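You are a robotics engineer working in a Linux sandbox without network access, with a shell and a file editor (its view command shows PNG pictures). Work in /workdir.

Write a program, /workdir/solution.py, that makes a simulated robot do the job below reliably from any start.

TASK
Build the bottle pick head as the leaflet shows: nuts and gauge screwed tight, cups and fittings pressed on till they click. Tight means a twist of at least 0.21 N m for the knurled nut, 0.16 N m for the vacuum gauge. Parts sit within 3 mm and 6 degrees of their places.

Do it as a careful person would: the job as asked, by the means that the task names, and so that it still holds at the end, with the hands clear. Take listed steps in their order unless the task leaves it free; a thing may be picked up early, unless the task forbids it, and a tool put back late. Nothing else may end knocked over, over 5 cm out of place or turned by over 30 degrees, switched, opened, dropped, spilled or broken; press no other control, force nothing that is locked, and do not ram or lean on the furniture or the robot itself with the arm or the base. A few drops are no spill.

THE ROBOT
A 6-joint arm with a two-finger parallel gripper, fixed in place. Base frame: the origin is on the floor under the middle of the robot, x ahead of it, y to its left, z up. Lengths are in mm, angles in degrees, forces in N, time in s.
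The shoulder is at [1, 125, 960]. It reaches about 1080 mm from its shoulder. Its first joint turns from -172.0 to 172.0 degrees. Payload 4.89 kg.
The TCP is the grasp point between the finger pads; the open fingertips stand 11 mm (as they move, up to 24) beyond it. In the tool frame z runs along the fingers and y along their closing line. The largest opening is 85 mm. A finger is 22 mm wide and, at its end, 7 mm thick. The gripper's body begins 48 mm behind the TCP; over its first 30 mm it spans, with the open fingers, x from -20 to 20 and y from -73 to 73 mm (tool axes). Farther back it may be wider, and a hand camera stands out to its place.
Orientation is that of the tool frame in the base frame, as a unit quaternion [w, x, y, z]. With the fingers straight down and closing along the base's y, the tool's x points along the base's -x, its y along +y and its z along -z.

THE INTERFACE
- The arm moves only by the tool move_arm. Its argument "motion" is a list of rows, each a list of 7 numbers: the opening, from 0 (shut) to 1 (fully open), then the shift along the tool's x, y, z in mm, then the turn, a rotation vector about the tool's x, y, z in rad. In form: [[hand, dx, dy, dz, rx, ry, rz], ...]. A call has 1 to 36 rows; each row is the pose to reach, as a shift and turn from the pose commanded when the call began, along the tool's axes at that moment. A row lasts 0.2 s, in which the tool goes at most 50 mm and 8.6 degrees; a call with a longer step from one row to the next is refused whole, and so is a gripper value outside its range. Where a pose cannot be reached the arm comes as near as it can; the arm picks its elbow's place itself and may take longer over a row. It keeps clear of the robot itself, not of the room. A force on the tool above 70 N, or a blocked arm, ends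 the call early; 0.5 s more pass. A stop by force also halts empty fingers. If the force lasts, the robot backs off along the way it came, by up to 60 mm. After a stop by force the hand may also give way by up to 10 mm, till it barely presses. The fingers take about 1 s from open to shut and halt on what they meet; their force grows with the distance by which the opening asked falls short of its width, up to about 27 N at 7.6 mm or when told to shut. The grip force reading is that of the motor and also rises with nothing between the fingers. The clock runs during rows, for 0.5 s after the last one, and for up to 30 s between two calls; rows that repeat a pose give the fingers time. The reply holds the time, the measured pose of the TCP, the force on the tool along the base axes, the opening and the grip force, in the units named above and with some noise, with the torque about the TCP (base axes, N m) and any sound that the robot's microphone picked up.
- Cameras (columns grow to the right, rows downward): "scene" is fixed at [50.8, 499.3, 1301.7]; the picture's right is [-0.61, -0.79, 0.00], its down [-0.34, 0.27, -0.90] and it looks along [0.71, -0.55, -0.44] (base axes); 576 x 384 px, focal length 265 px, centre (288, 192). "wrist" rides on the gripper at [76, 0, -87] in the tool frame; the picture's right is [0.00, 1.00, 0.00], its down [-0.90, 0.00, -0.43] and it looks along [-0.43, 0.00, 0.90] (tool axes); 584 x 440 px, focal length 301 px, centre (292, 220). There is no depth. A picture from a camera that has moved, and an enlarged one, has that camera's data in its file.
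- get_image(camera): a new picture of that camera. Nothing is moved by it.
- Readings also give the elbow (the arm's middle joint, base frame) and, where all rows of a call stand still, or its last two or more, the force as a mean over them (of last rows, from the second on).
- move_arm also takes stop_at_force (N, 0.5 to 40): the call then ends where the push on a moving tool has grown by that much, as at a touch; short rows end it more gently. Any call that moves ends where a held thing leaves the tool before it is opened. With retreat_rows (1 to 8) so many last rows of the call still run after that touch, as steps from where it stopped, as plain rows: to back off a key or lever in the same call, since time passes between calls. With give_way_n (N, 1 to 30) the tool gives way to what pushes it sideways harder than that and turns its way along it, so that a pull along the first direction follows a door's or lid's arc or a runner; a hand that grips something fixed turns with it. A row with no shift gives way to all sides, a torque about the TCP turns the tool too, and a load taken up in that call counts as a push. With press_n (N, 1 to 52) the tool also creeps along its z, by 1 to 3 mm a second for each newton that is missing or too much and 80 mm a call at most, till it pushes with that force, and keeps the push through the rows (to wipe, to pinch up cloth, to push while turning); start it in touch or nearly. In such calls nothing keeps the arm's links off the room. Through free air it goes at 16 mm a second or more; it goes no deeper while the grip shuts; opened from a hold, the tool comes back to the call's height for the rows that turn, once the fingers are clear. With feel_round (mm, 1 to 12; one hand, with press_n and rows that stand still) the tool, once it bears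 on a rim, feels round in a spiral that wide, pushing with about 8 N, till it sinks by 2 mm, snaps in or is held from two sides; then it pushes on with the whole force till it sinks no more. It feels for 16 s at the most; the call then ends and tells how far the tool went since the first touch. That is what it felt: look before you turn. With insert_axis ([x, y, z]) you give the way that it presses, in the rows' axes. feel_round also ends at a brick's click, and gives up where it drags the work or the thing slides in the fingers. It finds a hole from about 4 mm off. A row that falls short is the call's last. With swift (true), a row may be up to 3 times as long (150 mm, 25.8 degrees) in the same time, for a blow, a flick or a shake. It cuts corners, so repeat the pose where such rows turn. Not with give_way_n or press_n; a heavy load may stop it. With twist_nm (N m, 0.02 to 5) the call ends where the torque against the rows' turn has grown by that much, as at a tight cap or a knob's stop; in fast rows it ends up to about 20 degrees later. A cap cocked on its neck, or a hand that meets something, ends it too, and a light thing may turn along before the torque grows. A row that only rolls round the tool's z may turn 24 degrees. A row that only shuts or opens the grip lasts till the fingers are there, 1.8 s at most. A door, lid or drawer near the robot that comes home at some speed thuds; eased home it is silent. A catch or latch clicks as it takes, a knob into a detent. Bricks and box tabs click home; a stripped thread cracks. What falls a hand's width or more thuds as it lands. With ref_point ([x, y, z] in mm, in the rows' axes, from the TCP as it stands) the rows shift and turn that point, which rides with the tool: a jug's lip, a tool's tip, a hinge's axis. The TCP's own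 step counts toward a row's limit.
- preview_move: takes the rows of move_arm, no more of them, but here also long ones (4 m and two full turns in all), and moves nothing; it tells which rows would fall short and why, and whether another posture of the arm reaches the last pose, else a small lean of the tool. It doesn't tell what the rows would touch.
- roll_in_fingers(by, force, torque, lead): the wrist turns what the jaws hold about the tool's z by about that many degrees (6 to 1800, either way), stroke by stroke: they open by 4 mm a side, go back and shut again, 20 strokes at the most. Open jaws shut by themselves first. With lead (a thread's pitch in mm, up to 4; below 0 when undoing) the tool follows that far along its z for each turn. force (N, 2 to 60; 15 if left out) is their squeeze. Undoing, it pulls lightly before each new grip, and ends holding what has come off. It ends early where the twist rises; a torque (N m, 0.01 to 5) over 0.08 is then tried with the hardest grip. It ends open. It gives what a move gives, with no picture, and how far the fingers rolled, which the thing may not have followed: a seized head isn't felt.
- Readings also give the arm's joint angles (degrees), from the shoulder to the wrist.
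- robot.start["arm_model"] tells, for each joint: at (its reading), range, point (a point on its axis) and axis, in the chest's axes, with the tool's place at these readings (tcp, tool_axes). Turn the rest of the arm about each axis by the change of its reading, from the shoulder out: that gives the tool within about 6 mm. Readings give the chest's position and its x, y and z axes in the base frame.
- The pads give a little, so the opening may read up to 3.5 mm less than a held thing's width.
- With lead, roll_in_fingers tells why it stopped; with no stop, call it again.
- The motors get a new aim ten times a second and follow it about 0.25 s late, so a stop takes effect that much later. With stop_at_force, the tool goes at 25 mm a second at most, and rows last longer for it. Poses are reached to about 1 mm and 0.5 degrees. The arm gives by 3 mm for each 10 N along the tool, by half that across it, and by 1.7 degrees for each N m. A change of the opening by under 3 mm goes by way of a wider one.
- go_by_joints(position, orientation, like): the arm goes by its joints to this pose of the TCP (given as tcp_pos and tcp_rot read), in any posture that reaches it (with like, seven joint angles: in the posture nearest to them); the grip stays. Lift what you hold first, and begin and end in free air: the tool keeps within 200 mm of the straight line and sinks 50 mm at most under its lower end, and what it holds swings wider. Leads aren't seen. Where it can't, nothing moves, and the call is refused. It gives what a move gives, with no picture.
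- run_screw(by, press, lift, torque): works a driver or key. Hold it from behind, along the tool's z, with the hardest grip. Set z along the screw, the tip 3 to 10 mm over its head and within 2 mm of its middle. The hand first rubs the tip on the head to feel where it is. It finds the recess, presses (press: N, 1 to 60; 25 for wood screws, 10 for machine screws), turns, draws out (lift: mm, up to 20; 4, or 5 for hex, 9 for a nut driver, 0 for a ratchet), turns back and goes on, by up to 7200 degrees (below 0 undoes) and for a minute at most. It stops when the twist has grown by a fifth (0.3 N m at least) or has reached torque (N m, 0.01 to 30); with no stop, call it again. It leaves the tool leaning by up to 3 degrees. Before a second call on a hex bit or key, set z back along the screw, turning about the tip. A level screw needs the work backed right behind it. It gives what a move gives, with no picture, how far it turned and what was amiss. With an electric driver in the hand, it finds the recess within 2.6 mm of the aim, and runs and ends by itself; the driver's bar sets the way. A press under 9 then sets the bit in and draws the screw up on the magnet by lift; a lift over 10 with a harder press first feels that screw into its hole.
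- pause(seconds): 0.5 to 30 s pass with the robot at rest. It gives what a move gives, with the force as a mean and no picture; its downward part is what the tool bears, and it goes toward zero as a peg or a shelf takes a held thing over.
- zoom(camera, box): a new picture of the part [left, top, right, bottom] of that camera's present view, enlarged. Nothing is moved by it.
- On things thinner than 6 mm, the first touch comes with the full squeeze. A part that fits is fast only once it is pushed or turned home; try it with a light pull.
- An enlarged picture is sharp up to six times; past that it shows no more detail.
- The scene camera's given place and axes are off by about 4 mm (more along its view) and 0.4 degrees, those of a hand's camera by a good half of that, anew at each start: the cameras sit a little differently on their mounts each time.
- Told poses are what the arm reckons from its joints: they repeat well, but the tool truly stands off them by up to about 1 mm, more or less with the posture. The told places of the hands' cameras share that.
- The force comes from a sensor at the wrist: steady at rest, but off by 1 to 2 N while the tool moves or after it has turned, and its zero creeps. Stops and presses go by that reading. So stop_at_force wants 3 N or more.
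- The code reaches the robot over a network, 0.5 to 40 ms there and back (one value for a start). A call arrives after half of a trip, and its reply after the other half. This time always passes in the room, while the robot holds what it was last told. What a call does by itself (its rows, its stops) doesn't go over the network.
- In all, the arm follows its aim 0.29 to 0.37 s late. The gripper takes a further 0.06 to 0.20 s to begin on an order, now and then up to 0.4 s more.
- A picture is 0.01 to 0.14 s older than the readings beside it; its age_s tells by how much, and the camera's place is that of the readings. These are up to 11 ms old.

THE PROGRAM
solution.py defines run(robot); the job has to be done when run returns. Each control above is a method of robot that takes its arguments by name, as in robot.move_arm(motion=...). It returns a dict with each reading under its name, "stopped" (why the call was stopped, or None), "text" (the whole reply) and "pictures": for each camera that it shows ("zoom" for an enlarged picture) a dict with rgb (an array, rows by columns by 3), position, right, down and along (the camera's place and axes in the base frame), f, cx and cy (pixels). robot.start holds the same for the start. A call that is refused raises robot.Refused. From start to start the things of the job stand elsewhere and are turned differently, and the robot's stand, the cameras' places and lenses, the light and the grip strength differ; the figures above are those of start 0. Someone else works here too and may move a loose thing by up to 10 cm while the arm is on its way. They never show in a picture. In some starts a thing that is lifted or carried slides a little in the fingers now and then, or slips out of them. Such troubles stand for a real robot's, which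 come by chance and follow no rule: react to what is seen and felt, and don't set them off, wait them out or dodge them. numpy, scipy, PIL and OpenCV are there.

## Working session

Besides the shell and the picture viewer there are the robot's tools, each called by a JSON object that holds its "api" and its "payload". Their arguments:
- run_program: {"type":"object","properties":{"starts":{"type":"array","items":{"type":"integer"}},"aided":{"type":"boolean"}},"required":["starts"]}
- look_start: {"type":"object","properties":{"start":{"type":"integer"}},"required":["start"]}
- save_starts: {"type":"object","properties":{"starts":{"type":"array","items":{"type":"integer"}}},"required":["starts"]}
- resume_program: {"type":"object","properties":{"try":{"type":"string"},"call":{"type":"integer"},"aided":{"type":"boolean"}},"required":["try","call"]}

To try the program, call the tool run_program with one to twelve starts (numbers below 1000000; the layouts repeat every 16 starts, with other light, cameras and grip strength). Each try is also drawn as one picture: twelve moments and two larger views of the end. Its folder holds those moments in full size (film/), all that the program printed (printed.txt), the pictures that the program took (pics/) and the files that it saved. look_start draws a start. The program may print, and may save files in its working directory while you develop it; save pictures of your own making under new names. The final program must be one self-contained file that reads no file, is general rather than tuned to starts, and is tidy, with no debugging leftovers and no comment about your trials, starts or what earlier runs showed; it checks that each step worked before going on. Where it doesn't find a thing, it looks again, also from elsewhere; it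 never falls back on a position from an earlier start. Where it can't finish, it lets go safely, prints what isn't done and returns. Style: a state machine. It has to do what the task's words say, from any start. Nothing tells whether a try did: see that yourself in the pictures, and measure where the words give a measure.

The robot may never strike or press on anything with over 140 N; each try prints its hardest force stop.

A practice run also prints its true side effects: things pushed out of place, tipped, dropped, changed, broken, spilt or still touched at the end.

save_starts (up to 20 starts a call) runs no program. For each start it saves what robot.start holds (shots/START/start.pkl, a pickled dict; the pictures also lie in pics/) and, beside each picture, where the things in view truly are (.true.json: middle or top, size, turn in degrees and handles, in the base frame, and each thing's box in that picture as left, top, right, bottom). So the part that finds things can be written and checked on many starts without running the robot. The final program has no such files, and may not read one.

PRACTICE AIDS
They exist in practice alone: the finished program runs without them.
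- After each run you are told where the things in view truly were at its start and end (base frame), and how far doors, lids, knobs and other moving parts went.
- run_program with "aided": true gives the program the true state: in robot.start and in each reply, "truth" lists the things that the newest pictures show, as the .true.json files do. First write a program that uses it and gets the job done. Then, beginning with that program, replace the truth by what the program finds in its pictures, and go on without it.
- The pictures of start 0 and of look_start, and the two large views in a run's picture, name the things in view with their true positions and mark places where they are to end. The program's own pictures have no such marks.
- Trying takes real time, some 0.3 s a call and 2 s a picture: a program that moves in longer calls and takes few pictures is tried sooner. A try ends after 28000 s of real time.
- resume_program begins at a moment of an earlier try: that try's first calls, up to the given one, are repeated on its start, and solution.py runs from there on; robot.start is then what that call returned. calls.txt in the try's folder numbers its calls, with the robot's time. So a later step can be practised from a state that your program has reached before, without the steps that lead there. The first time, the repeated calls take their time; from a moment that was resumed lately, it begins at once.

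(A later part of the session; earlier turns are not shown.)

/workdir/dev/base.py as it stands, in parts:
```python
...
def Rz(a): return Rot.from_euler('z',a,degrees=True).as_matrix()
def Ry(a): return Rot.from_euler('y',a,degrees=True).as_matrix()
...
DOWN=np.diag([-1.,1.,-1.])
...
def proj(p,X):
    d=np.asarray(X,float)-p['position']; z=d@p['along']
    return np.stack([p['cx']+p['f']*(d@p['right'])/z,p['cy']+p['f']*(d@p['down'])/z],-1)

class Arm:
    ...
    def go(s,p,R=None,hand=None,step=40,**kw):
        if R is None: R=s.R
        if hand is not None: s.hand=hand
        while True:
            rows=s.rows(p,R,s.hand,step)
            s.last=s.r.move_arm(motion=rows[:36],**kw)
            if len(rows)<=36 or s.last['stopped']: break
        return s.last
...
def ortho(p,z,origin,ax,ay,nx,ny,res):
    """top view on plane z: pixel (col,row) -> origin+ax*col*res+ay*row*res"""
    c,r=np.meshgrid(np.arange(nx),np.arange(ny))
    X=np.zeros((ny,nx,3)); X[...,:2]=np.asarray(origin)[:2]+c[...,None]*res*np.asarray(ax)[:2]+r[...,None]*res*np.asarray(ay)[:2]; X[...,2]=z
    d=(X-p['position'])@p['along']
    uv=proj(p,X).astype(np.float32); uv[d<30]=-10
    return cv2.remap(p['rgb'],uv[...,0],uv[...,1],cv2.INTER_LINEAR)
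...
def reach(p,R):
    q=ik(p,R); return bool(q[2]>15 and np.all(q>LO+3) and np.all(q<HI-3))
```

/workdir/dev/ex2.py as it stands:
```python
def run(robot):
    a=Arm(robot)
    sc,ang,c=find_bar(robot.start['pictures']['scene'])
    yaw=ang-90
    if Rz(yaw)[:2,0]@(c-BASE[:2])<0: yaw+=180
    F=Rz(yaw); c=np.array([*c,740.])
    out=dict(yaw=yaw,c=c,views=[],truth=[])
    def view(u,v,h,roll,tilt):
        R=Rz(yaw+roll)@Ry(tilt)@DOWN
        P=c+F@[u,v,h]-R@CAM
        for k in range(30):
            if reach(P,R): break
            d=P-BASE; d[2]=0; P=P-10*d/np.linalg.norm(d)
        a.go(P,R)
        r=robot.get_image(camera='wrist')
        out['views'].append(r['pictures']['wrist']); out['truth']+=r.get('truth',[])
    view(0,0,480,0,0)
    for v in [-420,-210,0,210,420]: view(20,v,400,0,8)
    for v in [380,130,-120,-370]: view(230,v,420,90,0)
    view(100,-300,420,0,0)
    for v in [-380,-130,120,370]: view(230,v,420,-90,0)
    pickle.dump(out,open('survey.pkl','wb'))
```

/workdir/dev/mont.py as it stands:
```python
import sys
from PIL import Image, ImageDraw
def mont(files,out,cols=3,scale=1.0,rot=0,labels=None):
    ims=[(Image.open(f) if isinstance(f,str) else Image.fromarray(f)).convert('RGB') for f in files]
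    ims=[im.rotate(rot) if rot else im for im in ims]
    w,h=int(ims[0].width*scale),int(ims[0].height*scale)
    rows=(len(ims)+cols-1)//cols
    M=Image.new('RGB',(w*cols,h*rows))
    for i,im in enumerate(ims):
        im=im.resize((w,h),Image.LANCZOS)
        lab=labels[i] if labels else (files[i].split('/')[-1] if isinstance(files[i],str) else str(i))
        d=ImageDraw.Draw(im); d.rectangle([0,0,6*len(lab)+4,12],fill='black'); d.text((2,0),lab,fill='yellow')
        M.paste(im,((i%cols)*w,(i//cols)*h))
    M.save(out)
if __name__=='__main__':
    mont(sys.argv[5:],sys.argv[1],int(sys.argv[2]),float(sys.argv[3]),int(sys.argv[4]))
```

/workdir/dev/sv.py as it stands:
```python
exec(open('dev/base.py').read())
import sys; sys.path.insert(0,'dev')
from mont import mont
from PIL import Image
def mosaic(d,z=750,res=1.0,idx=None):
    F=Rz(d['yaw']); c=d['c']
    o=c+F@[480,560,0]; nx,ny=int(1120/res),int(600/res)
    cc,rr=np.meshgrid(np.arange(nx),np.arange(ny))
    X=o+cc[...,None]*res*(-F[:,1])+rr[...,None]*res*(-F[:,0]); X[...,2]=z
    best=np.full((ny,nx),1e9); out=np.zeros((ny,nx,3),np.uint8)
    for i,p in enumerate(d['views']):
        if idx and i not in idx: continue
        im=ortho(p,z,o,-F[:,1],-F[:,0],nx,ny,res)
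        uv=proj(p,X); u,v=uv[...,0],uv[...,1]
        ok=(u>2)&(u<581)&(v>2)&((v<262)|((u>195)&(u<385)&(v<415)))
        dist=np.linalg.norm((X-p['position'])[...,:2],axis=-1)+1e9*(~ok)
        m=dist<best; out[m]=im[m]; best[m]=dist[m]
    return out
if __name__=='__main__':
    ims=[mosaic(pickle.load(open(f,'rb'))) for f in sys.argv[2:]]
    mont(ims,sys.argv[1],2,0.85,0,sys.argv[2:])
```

View /workdir/tmp/m.png

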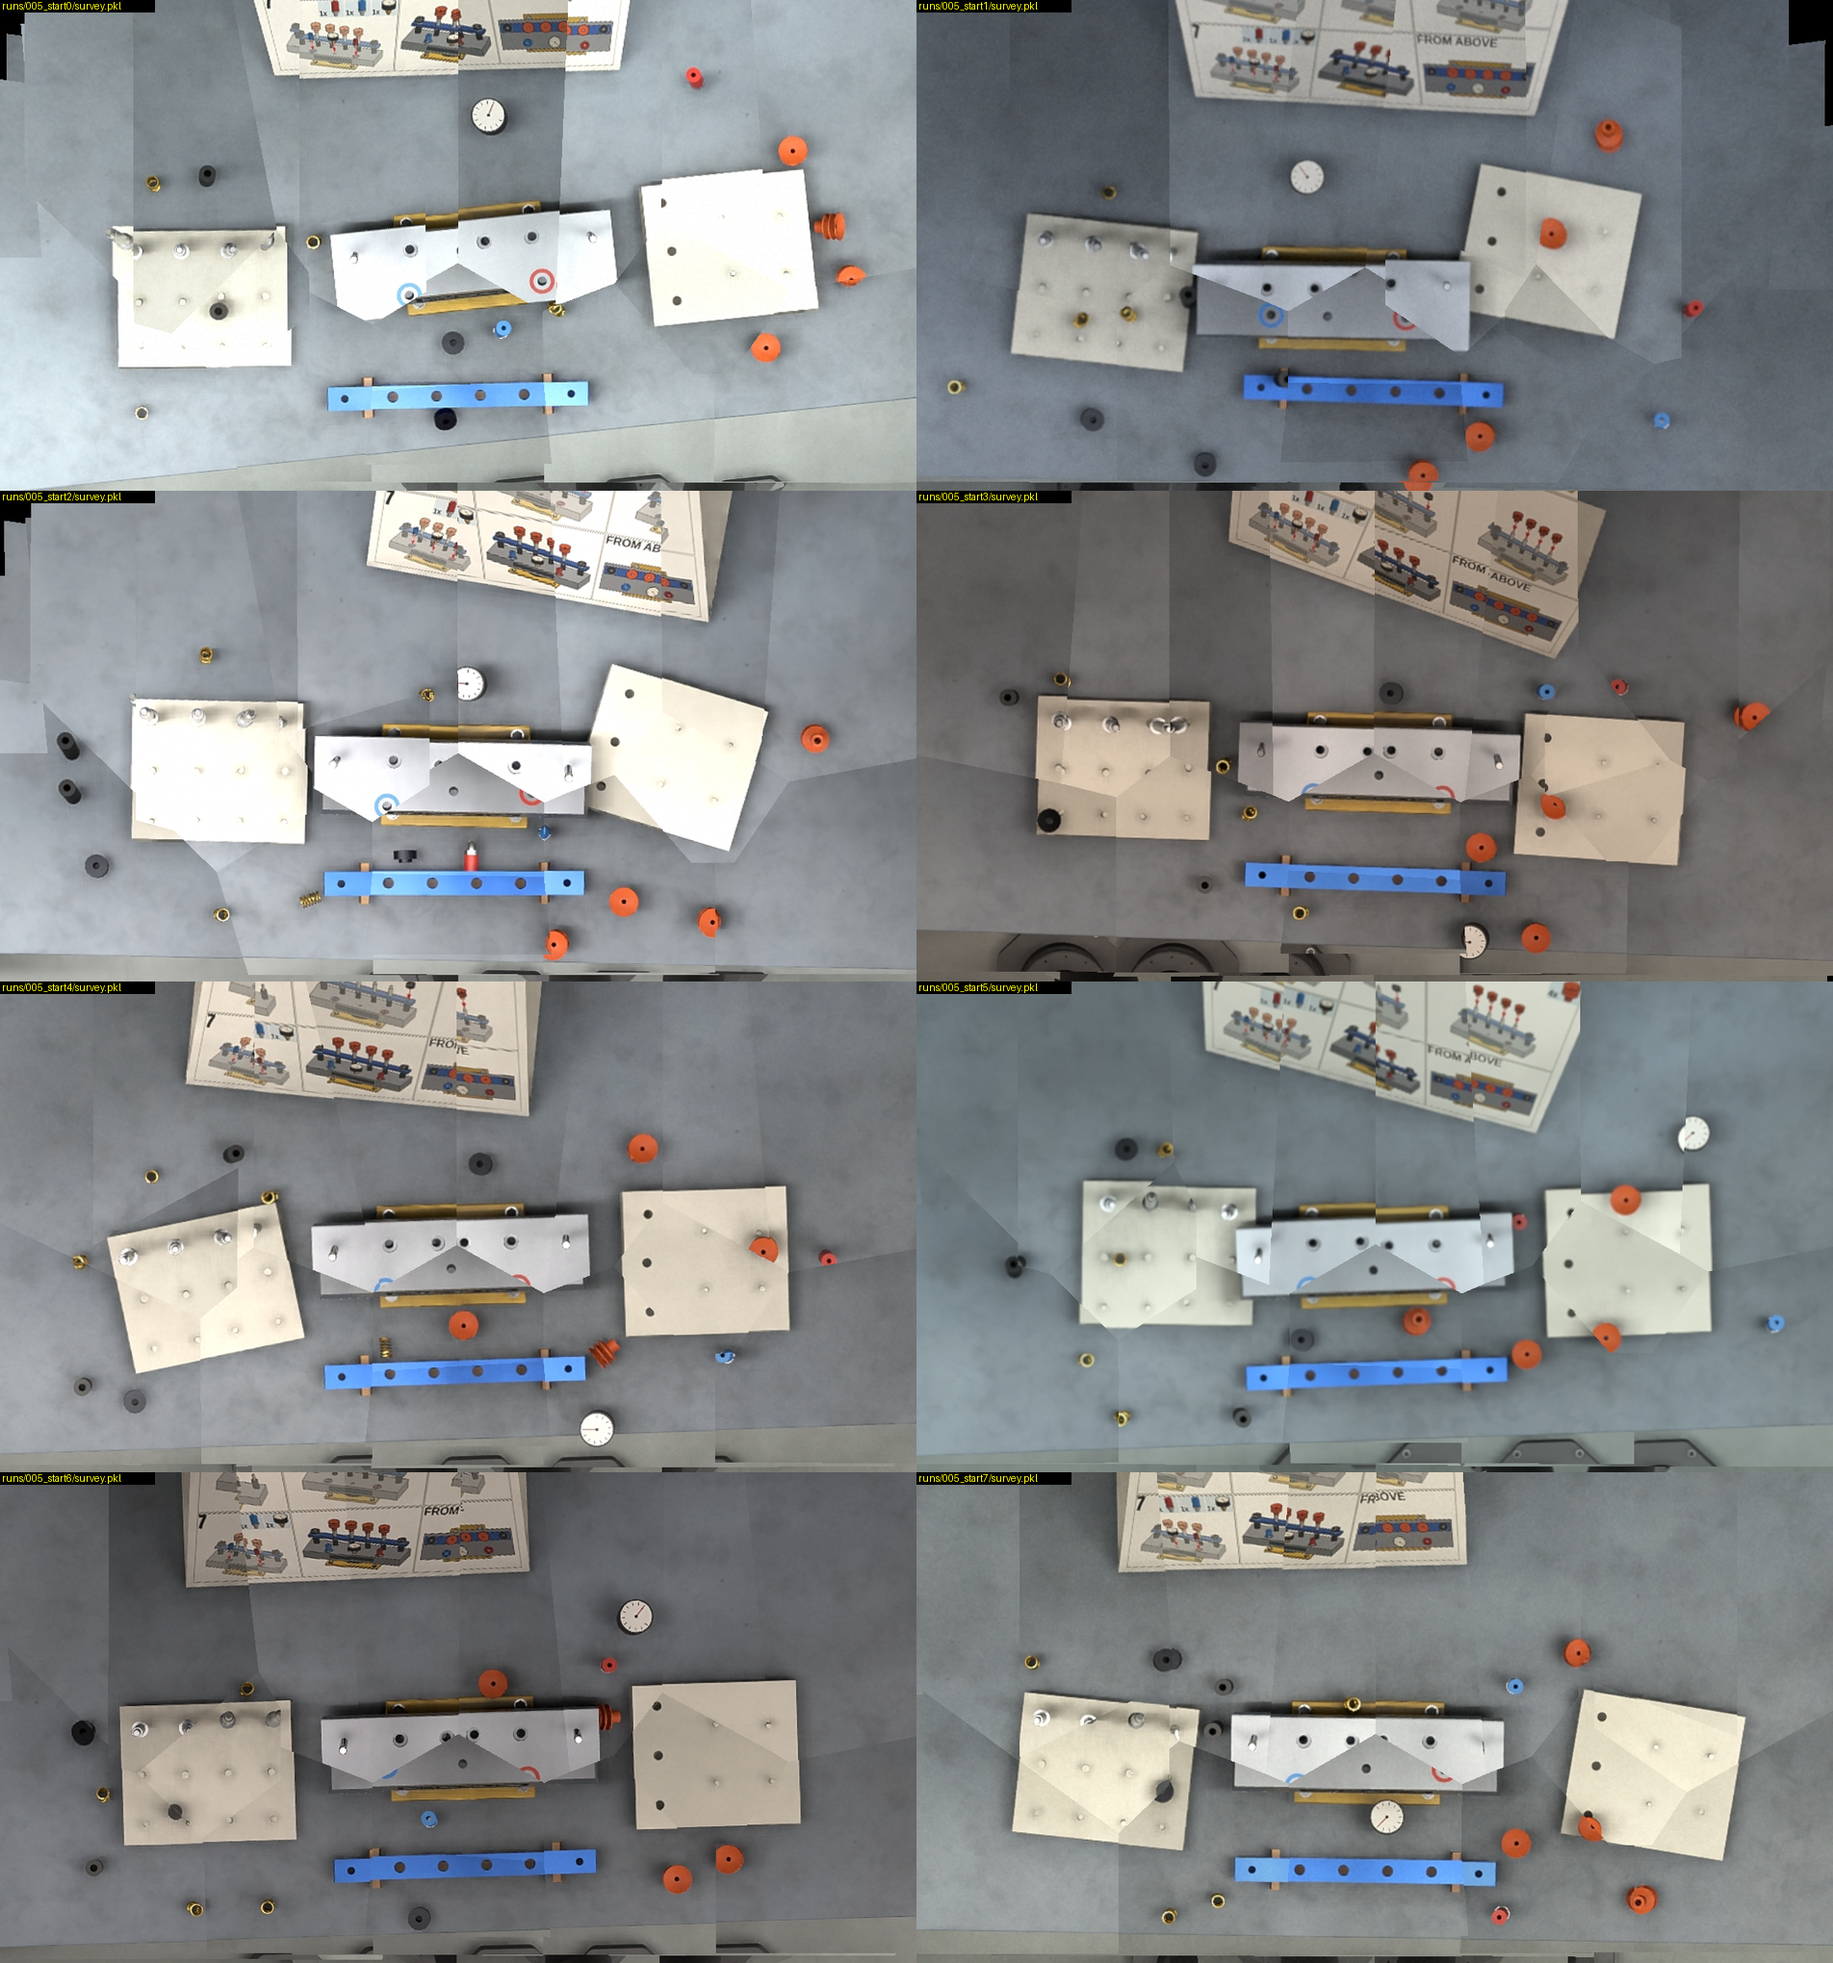

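```bash
cd /workdir && cat >> dev/base.py <<'EOF'

def chroma(im):
    f=im.astype(np.float32)+8
    return (f[...,0]-f[...,2])/(f[...,0]+f[...,2])
def find_rings(p,c,yaw):
    F=Rz(yaw); o=c+F@[0,-250,0]
    im=ortho(p,800,o,F[:,0],F[:,1],300,500,1.0)
    yy,xx=np.mgrid[-20:21,-20:21]; r=np.hypot(xx,yy); ang=np.arctan2(yy,xx)
    ch=chroma(im); resp=[]
    for k in range(6):
        sec=np.cos(ang-k*np.pi/3)>0.8
        a=(r>10)&(r<13.5)&sec
        for b in [(r>16)&(r<19)&sec,(r>5)&(r<7.5)&sec]:
            resp.append(cv2.filter2D(ch,-1,(a/a.sum()-b/b.sum()).astype(np.float32)))
    out=[]
    for s in (-1,1):
        m=np.min(s*np.array(resp),0); j=np.unravel_index(m.argmax(),m.shape)
        X=o+F@[j[1],j[0],0]; X[2]=800; out.append((X,m[j]))
    return out
def zoom_at(robot,p,X,k):
    u,v=proj(p,X); w,h=292/k,220/k
    u=np.clip(u,w,584-w); v=np.clip(v,h,440-h)
    return robot.zoom(camera='wrist',box=[int(u-w),int(v-h),int(u+w),int(v+h)])
EOF
python3 -c "
exec(open('dev/base.py').read())
for s in range(8):
    d=pickle.load(open(f'runs/005_start{s}/survey.pkl','rb'))
    for i in (0,3):
        (b,sb),(r,sr)=find_rings(d['views'][i],d['c'],d['yaw'])
        print(s,b.round(),r.round(),round(sb,2),round(sr,2),np.linalg.norm(b-r).round(1),end=' | ')
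    print()
"
python3 - <<'EOF'
s=open('/workdir/dev/ex2.py').read()
s=s.replace("    pickle.dump(out,open('survey.pkl','wb'))\n","""    pickle.dump(out,open('survey.pkl','wb'))
    (b,_),(r,_)=find_rings(out['views'][3],c,yaw)
    cal=[]
    view(0,0,400,0,0)
    for ir,X in enumerate((b,r)):
        L=[(0,0,70),(-65,0,70),(-130,0,70),(-130,0,160),(0,0,160),(130,0,160),(130,0,70),(65,0,70),(0,-25,80),(0,20,80),(0,0,70)]
        for roll,tilt,h in L:
            R=Rz(yaw+roll)@Ry(tilt)@DOWN
            P=X-R[:,2]*h
            if not reach(P,R): continue
            a.go(P,R)
            robot.pause(seconds=0.5)
            p=robot.get_image(camera='wrist')['pictures']['wrist']
            z=zoom_at(robot,p,X,4)['pictures']['zoom']
            cal.append(dict(ir=ir,X=X,roll=roll,tilt=tilt,h=h,p=p,z=z,P=P,R=R,last={k:v for k,v in a.last.items() if k!='truth'}))
    pickle.dump(cal,open('cal.pkl','wb'))
""")
open('/workdir/dev/ex2.py','w').write(s)
EOF
cat dev/base.py dev/ex2.py > solution.py
```

```text
0 [719. 232. 800.] [719.  65. 800.] 0.24 0.29 166.9 | 0 [718. 232. 800.] [718.  67. 800.] 0.25 0.32 164.9 | 
1 [590. 426. 800.] [708. 307. 800.] 0.19 0.21 168.0 | 1 [590. 426. 800.] [708. 307. 800.] 0.23 0.27 168.0 | 
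2 [271. 672. 800.] [390. 553. 800.] 0.24 0.34 168.0 | 2 [272. 673. 800.] [390. 555. 800.] 0.26 0.38 167.0 | 
3 [ 520. -217.  800.] [ 521. -383.  800.] 0.23 0.27 166.1 | 3 [ 520. -217.  800.] [ 521. -383.  800.] 0.27 0.33 166.1 | 
4 [668. 134. 800.] [668. -32. 800.] 0.24 0.3 166.1 | 4 [668. 135. 800.] [667. -31. 800.] 0.27 0.35 166.1 | 
5 [618. 286. 800.] [618. 119. 800.] 0.18 0.18 167.1 | 5 [618. 285. 800.] [618. 119. 800.] 0.25 0.22 166.1 | 
6 [670. 233. 800.] [669.  68. 800.] 0.29 0.32 165.1 | 6 [670. 232. 800.] [668.  69. 800.] 0.28 0.34 163.0 | 
7 [449. 565. 800.] [567. 447. 800.] 0.26 0.29 167.0 | 7 [448. 565. 800.] [567. 447. 800.] 0.27 0.3 167.0 | 
```

{"api": "run_program", "payload": {"starts": [8,9,10,11,12,13,14,15], "aided": true}}

```text
start 8: the program ran to its end; ended at 121 s after 120 calls; force stops 0; side effects: none; picture: runs/006_start8/film.png
truly, at the start (base frame, mm): coil spring middle [765.0, 534.0, 752.0], turned -169.0 degrees; cup stem middle [799.0, 445.0, 790.0], turned 0.0 degrees; coil spring middle [724.0, 530.0, 752.0], turned 22.0 degrees; cup stem middle [800.0, 393.0, 790.0], turned 0.0 degrees; coil spring middle [587.0, 153.0, 748.0], turned -92.0 degrees; cup stem middle [800.0, 341.0, 790.0], turned 0.0 degrees; coil spring middle [627.0, 430.0, 752.0], turned 32.0 degrees; cup stem middle [800.0, 289.0, 790.0], turned 0.0 degrees; spacer sleeve middle [662.0, 104.0, 749.0], turned -85.0 degrees; spacer sleeve middle [584.0, 478.0, 754.0], turned 166.0 degrees; keeper bar middle [611.0, 20.0, 756.0], turned -92.0 degrees; suction cup middle [539.0, -7.0, 755.0], turned 89.0 degrees; suction cup middle [844.0, -368.0, 755.0], turned 2.0 degrees; suction cup middle [752.0, -410.0, 755.0], turned -65.0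 degrees; suction cup middle [673.0, -96.0, 755.0], turned 83.0 degrees; knurled nut middle [877.0, 358.0, 747.0], turned -105.0 degrees
truly, at the end (base frame, mm): coil spring middle [765.0, 534.0, 752.0], turned -169.0 degrees; cup stem middle [799.0, 445.0, 790.0], turned 0.0 degrees; coil spring middle [724.0, 530.0, 752.0], turned 22.0 degrees; cup stem middle [800.0, 393.0, 790.0], turned 0.0 degrees; coil spring middle [587.0, 153.0, 748.0], turned -92.0 degrees; cup stem middle [800.0, 341.0, 790.0], turned 0.0 degrees; coil spring middle [627.0, 430.0, 752.0], turned 32.0 degrees; cup stem middle [800.0, 289.0, 790.0], turned 0.0 degrees; spacer sleeve middle [662.0, 104.0, 749.0], turned -85.0 degrees; spacer sleeve middle [584.0, 478.0, 754.0], turned 166.0 degrees; keeper bar middle [611.0, 20.0, 756.0], turned -92.0 degrees; suction cup middle [539.0, -7.0, 755.0], turned 89.0 degrees; suction cup middle [752.0, -410.0, 755.0], turned -65.0 degrees; suction cup middle [673.0, -96.0, 755.0], turned 83.0 degrees; knurled nut middle [877.0, 358.0, 747.0], turned -105.0 degrees; blue air fitting middle [863.0, 94.0, 758.0], turned 61.0 degrees

start 9: the program ran to its end; ended at 117 s after 120 calls; force stops 0; side effects: none; picture: runs/006_start9/film.png
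truly, at the start (base frame, mm): coil spring middle [530.0, 535.0, 752.0], turned 126.0 degrees; cup stem middle [690.0, 588.0, 790.0], turned 0.0 degrees; coil spring middle [752.0, 511.0, 752.0], turned -102.0 degrees; cup stem middle [690.0, 536.0, 790.0], turned 0.0 degrees; coil spring middle [735.0, 392.0, 752.0], turned 125.0 degrees; cup stem middle [690.0, 484.0, 790.0], turned 0.0 degrees; coil spring middle [562.0, 492.0, 770.0], turned 30.0 degrees; cup stem middle [690.0, 432.0, 790.0], turned 0.0 degrees; spacer sleeve middle [569.0, 359.0, 754.0], turned 67.0 degrees; spacer sleeve middle [591.0, 610.0, 772.0], turned 44.0 degrees; keeper bar middle [482.0, 286.0, 756.0], turned -96.0 degrees; suction cup middle [744.0, 149.0, 755.0], turned -84.0 degrees; suction cup middle [599.0, -91.0, 773.0], turned 72.0 degrees; suction cup middle [499.0, -170.0, 755.0], turned 82.0 degrees; suction cup middle [470.0, -97.0, 755.0], turned 19.0 degrees; knurled nut middle [460.0, 535.0, 747.0], turned -93.0 degrees
truly, at the end (base frame, mm): coil spring middle [530.0, 535.0, 752.0], turned 126.0 degrees; cup stem middle [690.0, 588.0, 790.0], turned 0.0 degrees; coil spring middle [752.0, 511.0, 752.0], turned -102.0 degrees; cup stem middle [690.0, 536.0, 790.0], turned 0.0 degrees; cup stem middle [690.0, 484.0, 790.0], turned 0.0 degrees; coil spring middle [562.0, 492.0, 770.0], turned 30.0 degrees; cup stem middle [690.0, 432.0, 790.0], turned 0.0 degrees; spacer sleeve middle [569.0, 359.0, 754.0], turned 67.0 degrees; spacer sleeve middle [591.0, 610.0, 772.0], turned 44.0 degrees; keeper bar middle [482.0, 286.0, 756.0], turned -96.0 degrees; suction cup middle [744.0, 149.0, 755.0], turned -84.0 degrees; suction cup middle [599.0, -91.0, 773.0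], turned 72.0 degrees; suction cup middle [499.0, -170.0, 755.0], turned 82.0 degrees; suction cup middle [470.0, -97.0, 755.0], turned 19.0 degrees; knurled nut middle [460.0, 535.0, 747.0], turned -93.0 degrees; blue air fitting middle [810.0, -36.0, 758.0], turned 46.0 degrees

start 10: the program ran to its end; ended at 121 s after 120 calls; force stops 0; side effects: none; picture: runs/006_start10/film.png
truly, at the start (base frame, mm): coil spring middle [700.0, -345.0, 752.0], turned 151.0 degrees; cup stem middle [762.0, -213.0, 790.0], turned -45.0 degrees; coil spring middle [545.0, -271.0, 752.0], turned 45.0 degrees; cup stem middle [726.0, -250.0, 790.0], turned -45.0 degrees; coil spring middle [686.0, -424.0, 752.0], turned -67.0 degrees; cup stem middle [689.0, -287.0, 790.0], turned -45.0 degrees; coil spring middle [524.0, -197.0, 752.0], turned -97.0 degrees; cup stem middle [652.0, -324.0, 790.0], turned -45.0 degrees; spacer sleeve middle [600.0, -266.0, 772.0], turned -132.0 degrees; spacer sleeve middle [794.0, -278.0, 754.0], turned 165.0 degrees; keeper bar middle [351.0, -370.0, 756.0], turned -133.0 degrees; suction cup middle [369.0, -684.0, 755.0], turned 58.0 degrees; suction cup middle [289.0, -546.0, 755.0], turned -62.0 degrees; suction cup middle [174.0, -520.0, 755.0], turned -34.0 degrees; suction cup middle [405.0, -636.0, 755.0], turned 103.0 degrees; knurled nut middle [594.0, -478.0, 747.0], turned -60.0 degrees
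truly, at the end (base frame, mm): cup stem middle [762.0, -213.0, 790.0], turned -45.0 degrees; cup stem middle [726.0, -250.0, 790.0], turned -45.0 degrees; coil spring middle [686.0, -424.0, 752.0], turned -67.0 degrees; spacer sleeve middle [794.0, -278.0, 754.0], turned 165.0 degrees; keeper bar middle [351.0, -370.0, 756.0], turned -133.0 degrees; suction cup middle [369.0, -684.0, 755.0], turned 58.0 degrees; suction cup middle [289.0, -546.0, 755.0], turned -62.0 degrees; suction cup middle [174.0, -520.0, 755.0], turned -34.0 degrees; suction cup middle [405.0, -636.0, 755.0], turned 103.0 degrees; blue air fitting middle [500.0, -503.0, 766.0], turned -84.0 degrees; red air fitting middle [260.0, -380.0, 758.0], turned 168.0 degrees; vacuum gauge middle [133.0, -546.0, 759.0], turned -133.0 degrees; keeper rest middle [351.0, -370.0, 746.0], turned -133.0 degrees; cup board middle [227.0, -665.0, 753.0], turned -135.0 degrees; leaflet middle [575.0, -732.0, 873.0], turned -125.0 degrees; stem board middle [665.0, -226.0, 753.0], turned -135.0 degrees

start 11: the program ran to its end; ended at 108 s after 112 calls; force stops 0; side effects: none; picture: runs/006_start11/film.png
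truly, at the start (base frame, mm): coil spring middle [517.0, -55.0, 752.0], turned -19.0 degrees; cup stem middle [700.0, 109.0, 790.0], turned 0.0 degrees; coil spring middle [600.0, 186.0, 752.0], turned -145.0 degrees; cup stem middle [700.0, 57.0, 790.0], turned 0.0 degrees; coil spring middle [773.0, -58.0, 752.0], turned -88.0 degrees; cup stem middle [700.0, 5.0, 790.0], turned 0.0 degrees; coil spring middle [504.0, -319.0, 752.0], turned 167.0 degrees; cup stem middle [700.0, -47.0, 790.0], turned 0.0 degrees; spacer sleeve middle [583.0, -153.0, 754.0], turned 103.0 degrees; spacer sleeve middle [516.0, -93.0, 754.0], turned -128.0 degrees; keeper bar middle [530.0, -411.0, 756.0], turned -88.0 degrees; suction cup middle [578.0, -448.0, 756.0], turned -85.0 degrees; suction cup middle [550.0, -760.0, 755.0], turned 68.0 degrees; suction cup middle [457.0, -497.0, 755.0], turned -13.0 degrees; suction cup middle [608.0, -704.0, 773.0], turned -93.0 degrees; knurled nut middle [459.0, -330.0, 747.0], turned 102.0 degrees
truly, at the end (base frame, mm): coil spring middle [517.0, -55.0, 752.0], turned -19.0 degrees; cup stem middle [700.0, 109.0, 790.0], turned 0.0 degrees; coil spring middle [600.0, 186.0, 752.0], turned -145.0 degrees; cup stem middle [700.0, 57.0, 790.0], turned 0.0 degrees; coil spring middle [773.0, -58.0, 752.0], turned -88.0 degrees; cup stem middle [700.0, 5.0, 790.0], turned 0.0 degrees; coil spring middle [504.0, -319.0, 752.0], turned 167.0 degrees; cup stem middle [700.0, -47.0, 790.0], turned 0.0 degrees; spacer sleeve middle [583.0, -153.0, 754.0], turned 103.0 degrees; spacer sleeve middle [516.0, -93.0, 754.0], turned -128.0 degrees; keeper bar middle [530.0, -411.0, 756.0], turned -88.0 degrees; suction cup middle [578.0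, -448.0, 756.0], turned -85.0 degrees; suction cup middle [550.0, -760.0, 755.0], turned 68.0 degrees; suction cup middle [457.0, -497.0, 755.0], turned -13.0 degrees; suction cup middle [608.0, -704.0, 773.0], turned -93.0 degrees; knurled nut middle [459.0, -330.0, 747.0], turned 102.0 degrees

start 12: the program ran to its end; ended at 127 s after 120 calls; force stops 0; side effects: none; picture: runs/006_start12/film.png
truly, at the start (base frame, mm): cup stem middle [734.0, 580.0, 790.0], turned 1.0 degrees; cup stem middle [736.0, 528.0, 790.0], turned 1.0 degrees; coil spring middle [579.0, 303.0, 772.0], turned -145.0 degrees; cup stem middle [737.0, 476.0, 790.0], turned 1.0 degrees; coil spring middle [579.0, 203.0, 772.0], turned 41.0 degrees; cup stem middle [738.0, 424.0, 790.0], turned 1.0 degrees; spacer sleeve middle [799.0, 428.0, 754.0], turned -94.0 degrees; spacer sleeve middle [600.0, 583.0, 772.0], turned -87.0 degrees; keeper bar middle [578.0, 209.0, 756.0], turned -84.0 degrees; suction cup middle [512.0, 15.0, 755.0], turned 62.0 degrees; suction cup middle [722.0, -34.0, 773.0], turned -92.0 degrees; suction cup middle [879.0, -84.0, 755.0], turned -80.0 degrees; suction cup middle [657.0, -133.0, 773.0], turned 119.0 degrees; knurled nut middle [531.0, 404.0, 747.0], turned -69.0 degrees; blue air fitting middle [666.0, -297.0, 758.0], turned -24.0 degrees; knurled nut middle [508.0, 100.0, 747.0], turned -76.0 degrees
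truly, at the end (base frame, mm): coil spring middle [773.0, 311.0, 752.0], turned -139.0 degrees; cup stem middle [734.0, 580.0, 790.0], turned 1.0 degrees; cup stem middle [736.0, 528.0, 790.0], turned 1.0 degrees; coil spring middle [579.0, 303.0, 772.0], turned -145.0 degrees; cup stem middle [737.0, 476.0, 790.0], turned 1.0 degrees; coil spring middle [579.0, 203.0, 772.0], turned 41.0 degrees; cup stem middle [738.0, 424.0, 790.0], turned 1.0 degrees; spacer sleeve middle [799.0, 428.0, 754.0], turned -94.0 degrees; spacer sleeve middle [600.0, 583.0, 772.0], turned -87.0 degrees; keeper bar middle [578.0, 209.0, 756.0], turned -84.0 degrees; suction cup middle [512.0, 15.0, 755.0], turned 62.0 degrees; suction cup middle [722.0, -34.0, 773.0], turned -92.0 degrees; suction cup middle [879.0, -84.0, 755.0], turned -80.0 degrees; suction cup middle [657.0, -133.0, 773.0], turned 119.0 degrees; knurled nut middle [531.0, 404.0, 747.0], turned -69.0 degrees; knurled nut middle [508.0, 100.0, 747.0], turned -76.0 degrees

start 13: the program ran to its end; ended at 116 s after 120 calls; force stops 0; side effects: none; picture: runs/006_start13/film.png
truly, at the start (base frame, mm): coil spring middle [643.0, 181.0, 752.0], turned 18.0 degrees; cup stem middle [830.0, 487.0, 790.0], turned -1.0 degrees; coil spring middle [657.0, 550.0, 752.0], turned -40.0 degrees; cup stem middle [829.0, 435.0, 790.0], turned -1.0 degrees; coil spring middle [732.0, 387.0, 770.0], turned 179.0 degrees; cup stem middle [828.0, 383.0, 790.0], turned -1.0 degrees; coil spring middle [571.0, 339.0, 752.0], turned -57.0 degrees; cup stem middle [827.0, 331.0, 790.0], turned -1.0 degrees; spacer sleeve middle [620.0, 424.0, 754.0], turned -98.0 degrees; spacer sleeve middle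 [887.0, 226.0, 754.0], turned -66.0 degrees; keeper bar middle [596.0, 123.0, 756.0], turned -91.0 degrees; suction cup middle [631.0, -90.0, 755.0], turned 27.0 degrees; suction cup middle [851.0, 38.0, 755.0], turned -116.0 degrees; suction cup middle [627.0, 29.0, 756.0], turned 97.0 degrees; suction cup middle [779.0, -354.0, 755.0], turned -103.0 degrees; knurled nut middle [847.0, 284.0, 747.0], turned -115.0 degrees
truly, at the end (base frame, mm): coil spring middle [643.0, 181.0, 752.0], turned 18.0 degrees; cup stem middle [830.0, 487.0, 790.0], turned -1.0 degrees; coil spring middle [657.0, 550.0, 752.0], turned -40.0 degrees; cup stem middle [829.0, 435.0, 790.0], turned -1.0 degrees; coil spring middle [732.0, 387.0, 770.0], turned 179.0 degrees; cup stem middle [828.0, 383.0, 790.0], turned -1.0 degrees; coil spring middle [571.0, 339.0, 752.0], turned -57.0 degrees; cup stem middle [827.0, 331.0, 790.0], turned -1.0 degrees; spacer sleeve middle [620.0, 424.0, 754.0], turned -98.0 degrees; spacer sleeve middle [887.0, 226.0, 754.0], turned -66.0 degrees; keeper bar middle [596.0, 123.0, 756.0], turned -91.0 degrees; suction cup middle [631.0, -90.0, 755.0], turned 27.0 degrees; suction cup middle [851.0, 38.0, 755.0], turned -116.0 degrees; suction cup middle [627.0, 29.0, 756.0], turned 97.0 degrees; knurled nut middle [847.0, 284.0, 747.0], turned -115.0 degrees; blue air fitting middle [869.0, -249.0, 758.0], turned 174.0 degrees

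start 14: the program ran to its end; ended at 117 s after 120 calls; force stops 0; side effects: none; picture: runs/006_start14/film.png
truly, at the start (base frame, mm): coil spring middle [572.0, 486.0, 752.0], turned 112.0 degrees; cup stem middle [801.0, 486.0, 790.0], turned 13.0 degrees; coil spring middle [524.0, 444.0, 752.0], turned 114.0 degrees; cup stem middle [812.0, 435.0, 790.0], turned 13.0 degrees; cup stem middle [824.0, 384.0, 790.0], turned 13.0 degrees; coil spring middle [624.0, 527.0, 752.0], turned 178.0 degrees; cup stem middle [835.0, 333.0, 790.0], turned 13.0 degrees; spacer sleeve middle [820.0, 157.0, 754.0], turned -79.0 degrees; spacer sleeve middle [668.0, 367.0, 754.0], turned 179.0 degrees; keeper bar middle [540.0, 59.0, 756.0], turned -90.0 degrees; suction cup middle [615.0, -416.0, 755.0], turned -76.0 degrees; suction cup middle [630.0, -277.0, 755.0], turned 113.0 degrees; suction cup middle [839.0, -199.0, 773.0], turned -180.0 degrees; suction cup middle [523.0, -273.0, 755.0], turned -128.0 degrees; knurled nut middle [695.0, 505.0, 747.0], turned 109.0 degrees; blue air fitting middle [599.0, 44.0, 758.0], turned 60.0 degrees
truly, at the end (base frame, mm): coil spring middle [572.0, 486.0, 752.0], turned 112.0 degrees; cup stem middle [801.0, 486.0, 790.0], turned 13.0 degrees; coil spring middle [524.0, 444.0, 752.0], turned 114.0 degrees; cup stem middle [812.0, 435.0, 790.0], turned 13.0 degrees; cup stem middle [824.0, 384.0, 790.0], turned 13.0 degrees; coil spring middle [624.0, 527.0, 752.0], turned 178.0 degrees; cup stem middle [835.0, 333.0, 790.0], turned 13.0 degrees; spacer sleeve middle [820.0, 157.0, 754.0], turned -79.0 degrees; spacer sleeve middle [668.0, 367.0, 754.0], turned 179.0 degrees; keeper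 bar middle [540.0, 59.0, 756.0], turned -90.0 degrees; suction cup middle [615.0, -416.0, 755.0], turned -76.0 degrees; suction cup middle [630.0, -277.0, 755.0], turned 113.0 degrees; suction cup middle [839.0, -199.0, 773.0], turned -180.0 degrees; suction cup middle [523.0, -273.0, 755.0], turned -128.0 degrees; knurled nut middle [695.0, 505.0, 747.0], turned 109.0 degrees; blue air fitting middle [599.0, 44.0, 758.0], turned 60.0 degrees

start 15: the program ran to its end; ended at 121 s after 120 calls; force stops 0; side effects: none; picture: runs/006_start15/film.png
truly, at the start (base frame, mm): coil spring middle [656.0, 631.0, 752.0], turned 97.0 degrees; cup stem middle [658.0, 553.0, 790.0], turned 7.0 degrees; coil spring middle [467.0, 237.0, 748.0], turned -89.0 degrees; cup stem middle [665.0, 501.0, 790.0], turned 7.0 degrees; coil spring middle [746.0, 532.0, 752.0], turned 140.0 degrees; cup stem middle [672.0, 450.0, 790.0], turned 7.0 degrees; coil spring middle [781.0, 404.0, 752.0], turned -105.0 degrees; cup stem middle [678.0, 398.0, 790.0], turned 7.0 degrees; spacer sleeve middle [774.0, 472.0, 754.0], turned 26.0 degrees; spacer sleeve middle [715.0, 299.0, 754.0], turned 168.0 degrees; keeper bar middle [505.0, 150.0, 756.0], turned -90.0 degrees; suction cup middle [463.0, 26.0, 755.0], turned 158.0 degrees; suction cup middle [634.0, -71.0, 773.0], turned -81.0 degrees; suction cup middle [748.0, -60.0, 755.0], turned -55.0 degrees; suction cup middle [784.0, -185.0, 755.0], turned -68.0 degrees; knurled nut middle [524.0, 319.0, 752.0], turned -43.0 degrees
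truly, at the end (base frame, mm): coil spring middle [656.0, 631.0, 752.0], turned 97.0 degrees; cup stem middle [658.0, 553.0, 790.0], turned 7.0 degrees; cup stem middle [665.0, 501.0, 790.0], turned 7.0 degrees; coil spring middle [746.0, 532.0, 752.0], turned 140.0 degrees; cup stem middle [672.0, 450.0, 790.0], turned 7.0 degrees; coil spring middle [781.0, 404.0, 752.0], turned -105.0 degrees; cup stem middle [678.0, 398.0, 790.0], turned 7.0 degrees; spacer sleeve middle [774.0, 472.0, 754.0], turned 26.0 degrees; spacer sleeve middle [715.0, 299.0, 754.0], turned 168.0 degrees; keeper bar middle [505.0, 150.0, 756.0], turned -90.0 degrees; suction cup middle [463.0, 26.0, 755.0], turned 158.0 degrees; suction cup middle [634.0, -71.0, 773.0], turned -81.0 degrees; suction cup middle [748.0, -60.0, 755.0], turned -55.0 degrees; suction cup middle [784.0, -185.0, 755.0], turned -68.0 degrees; knurled nut middle [524.0, 319.0, 752.0], turned -43.0 degrees; blue air fitting middle [513.0, -109.0, 758.0], turned -104.0 degrees
```

```bash
cd /workdir && python3 dev/sv.py tmp/m.png runs/006_start{8,9,10,11,12,13,14,15}/survey.pkl
```

```text
(no output)
```

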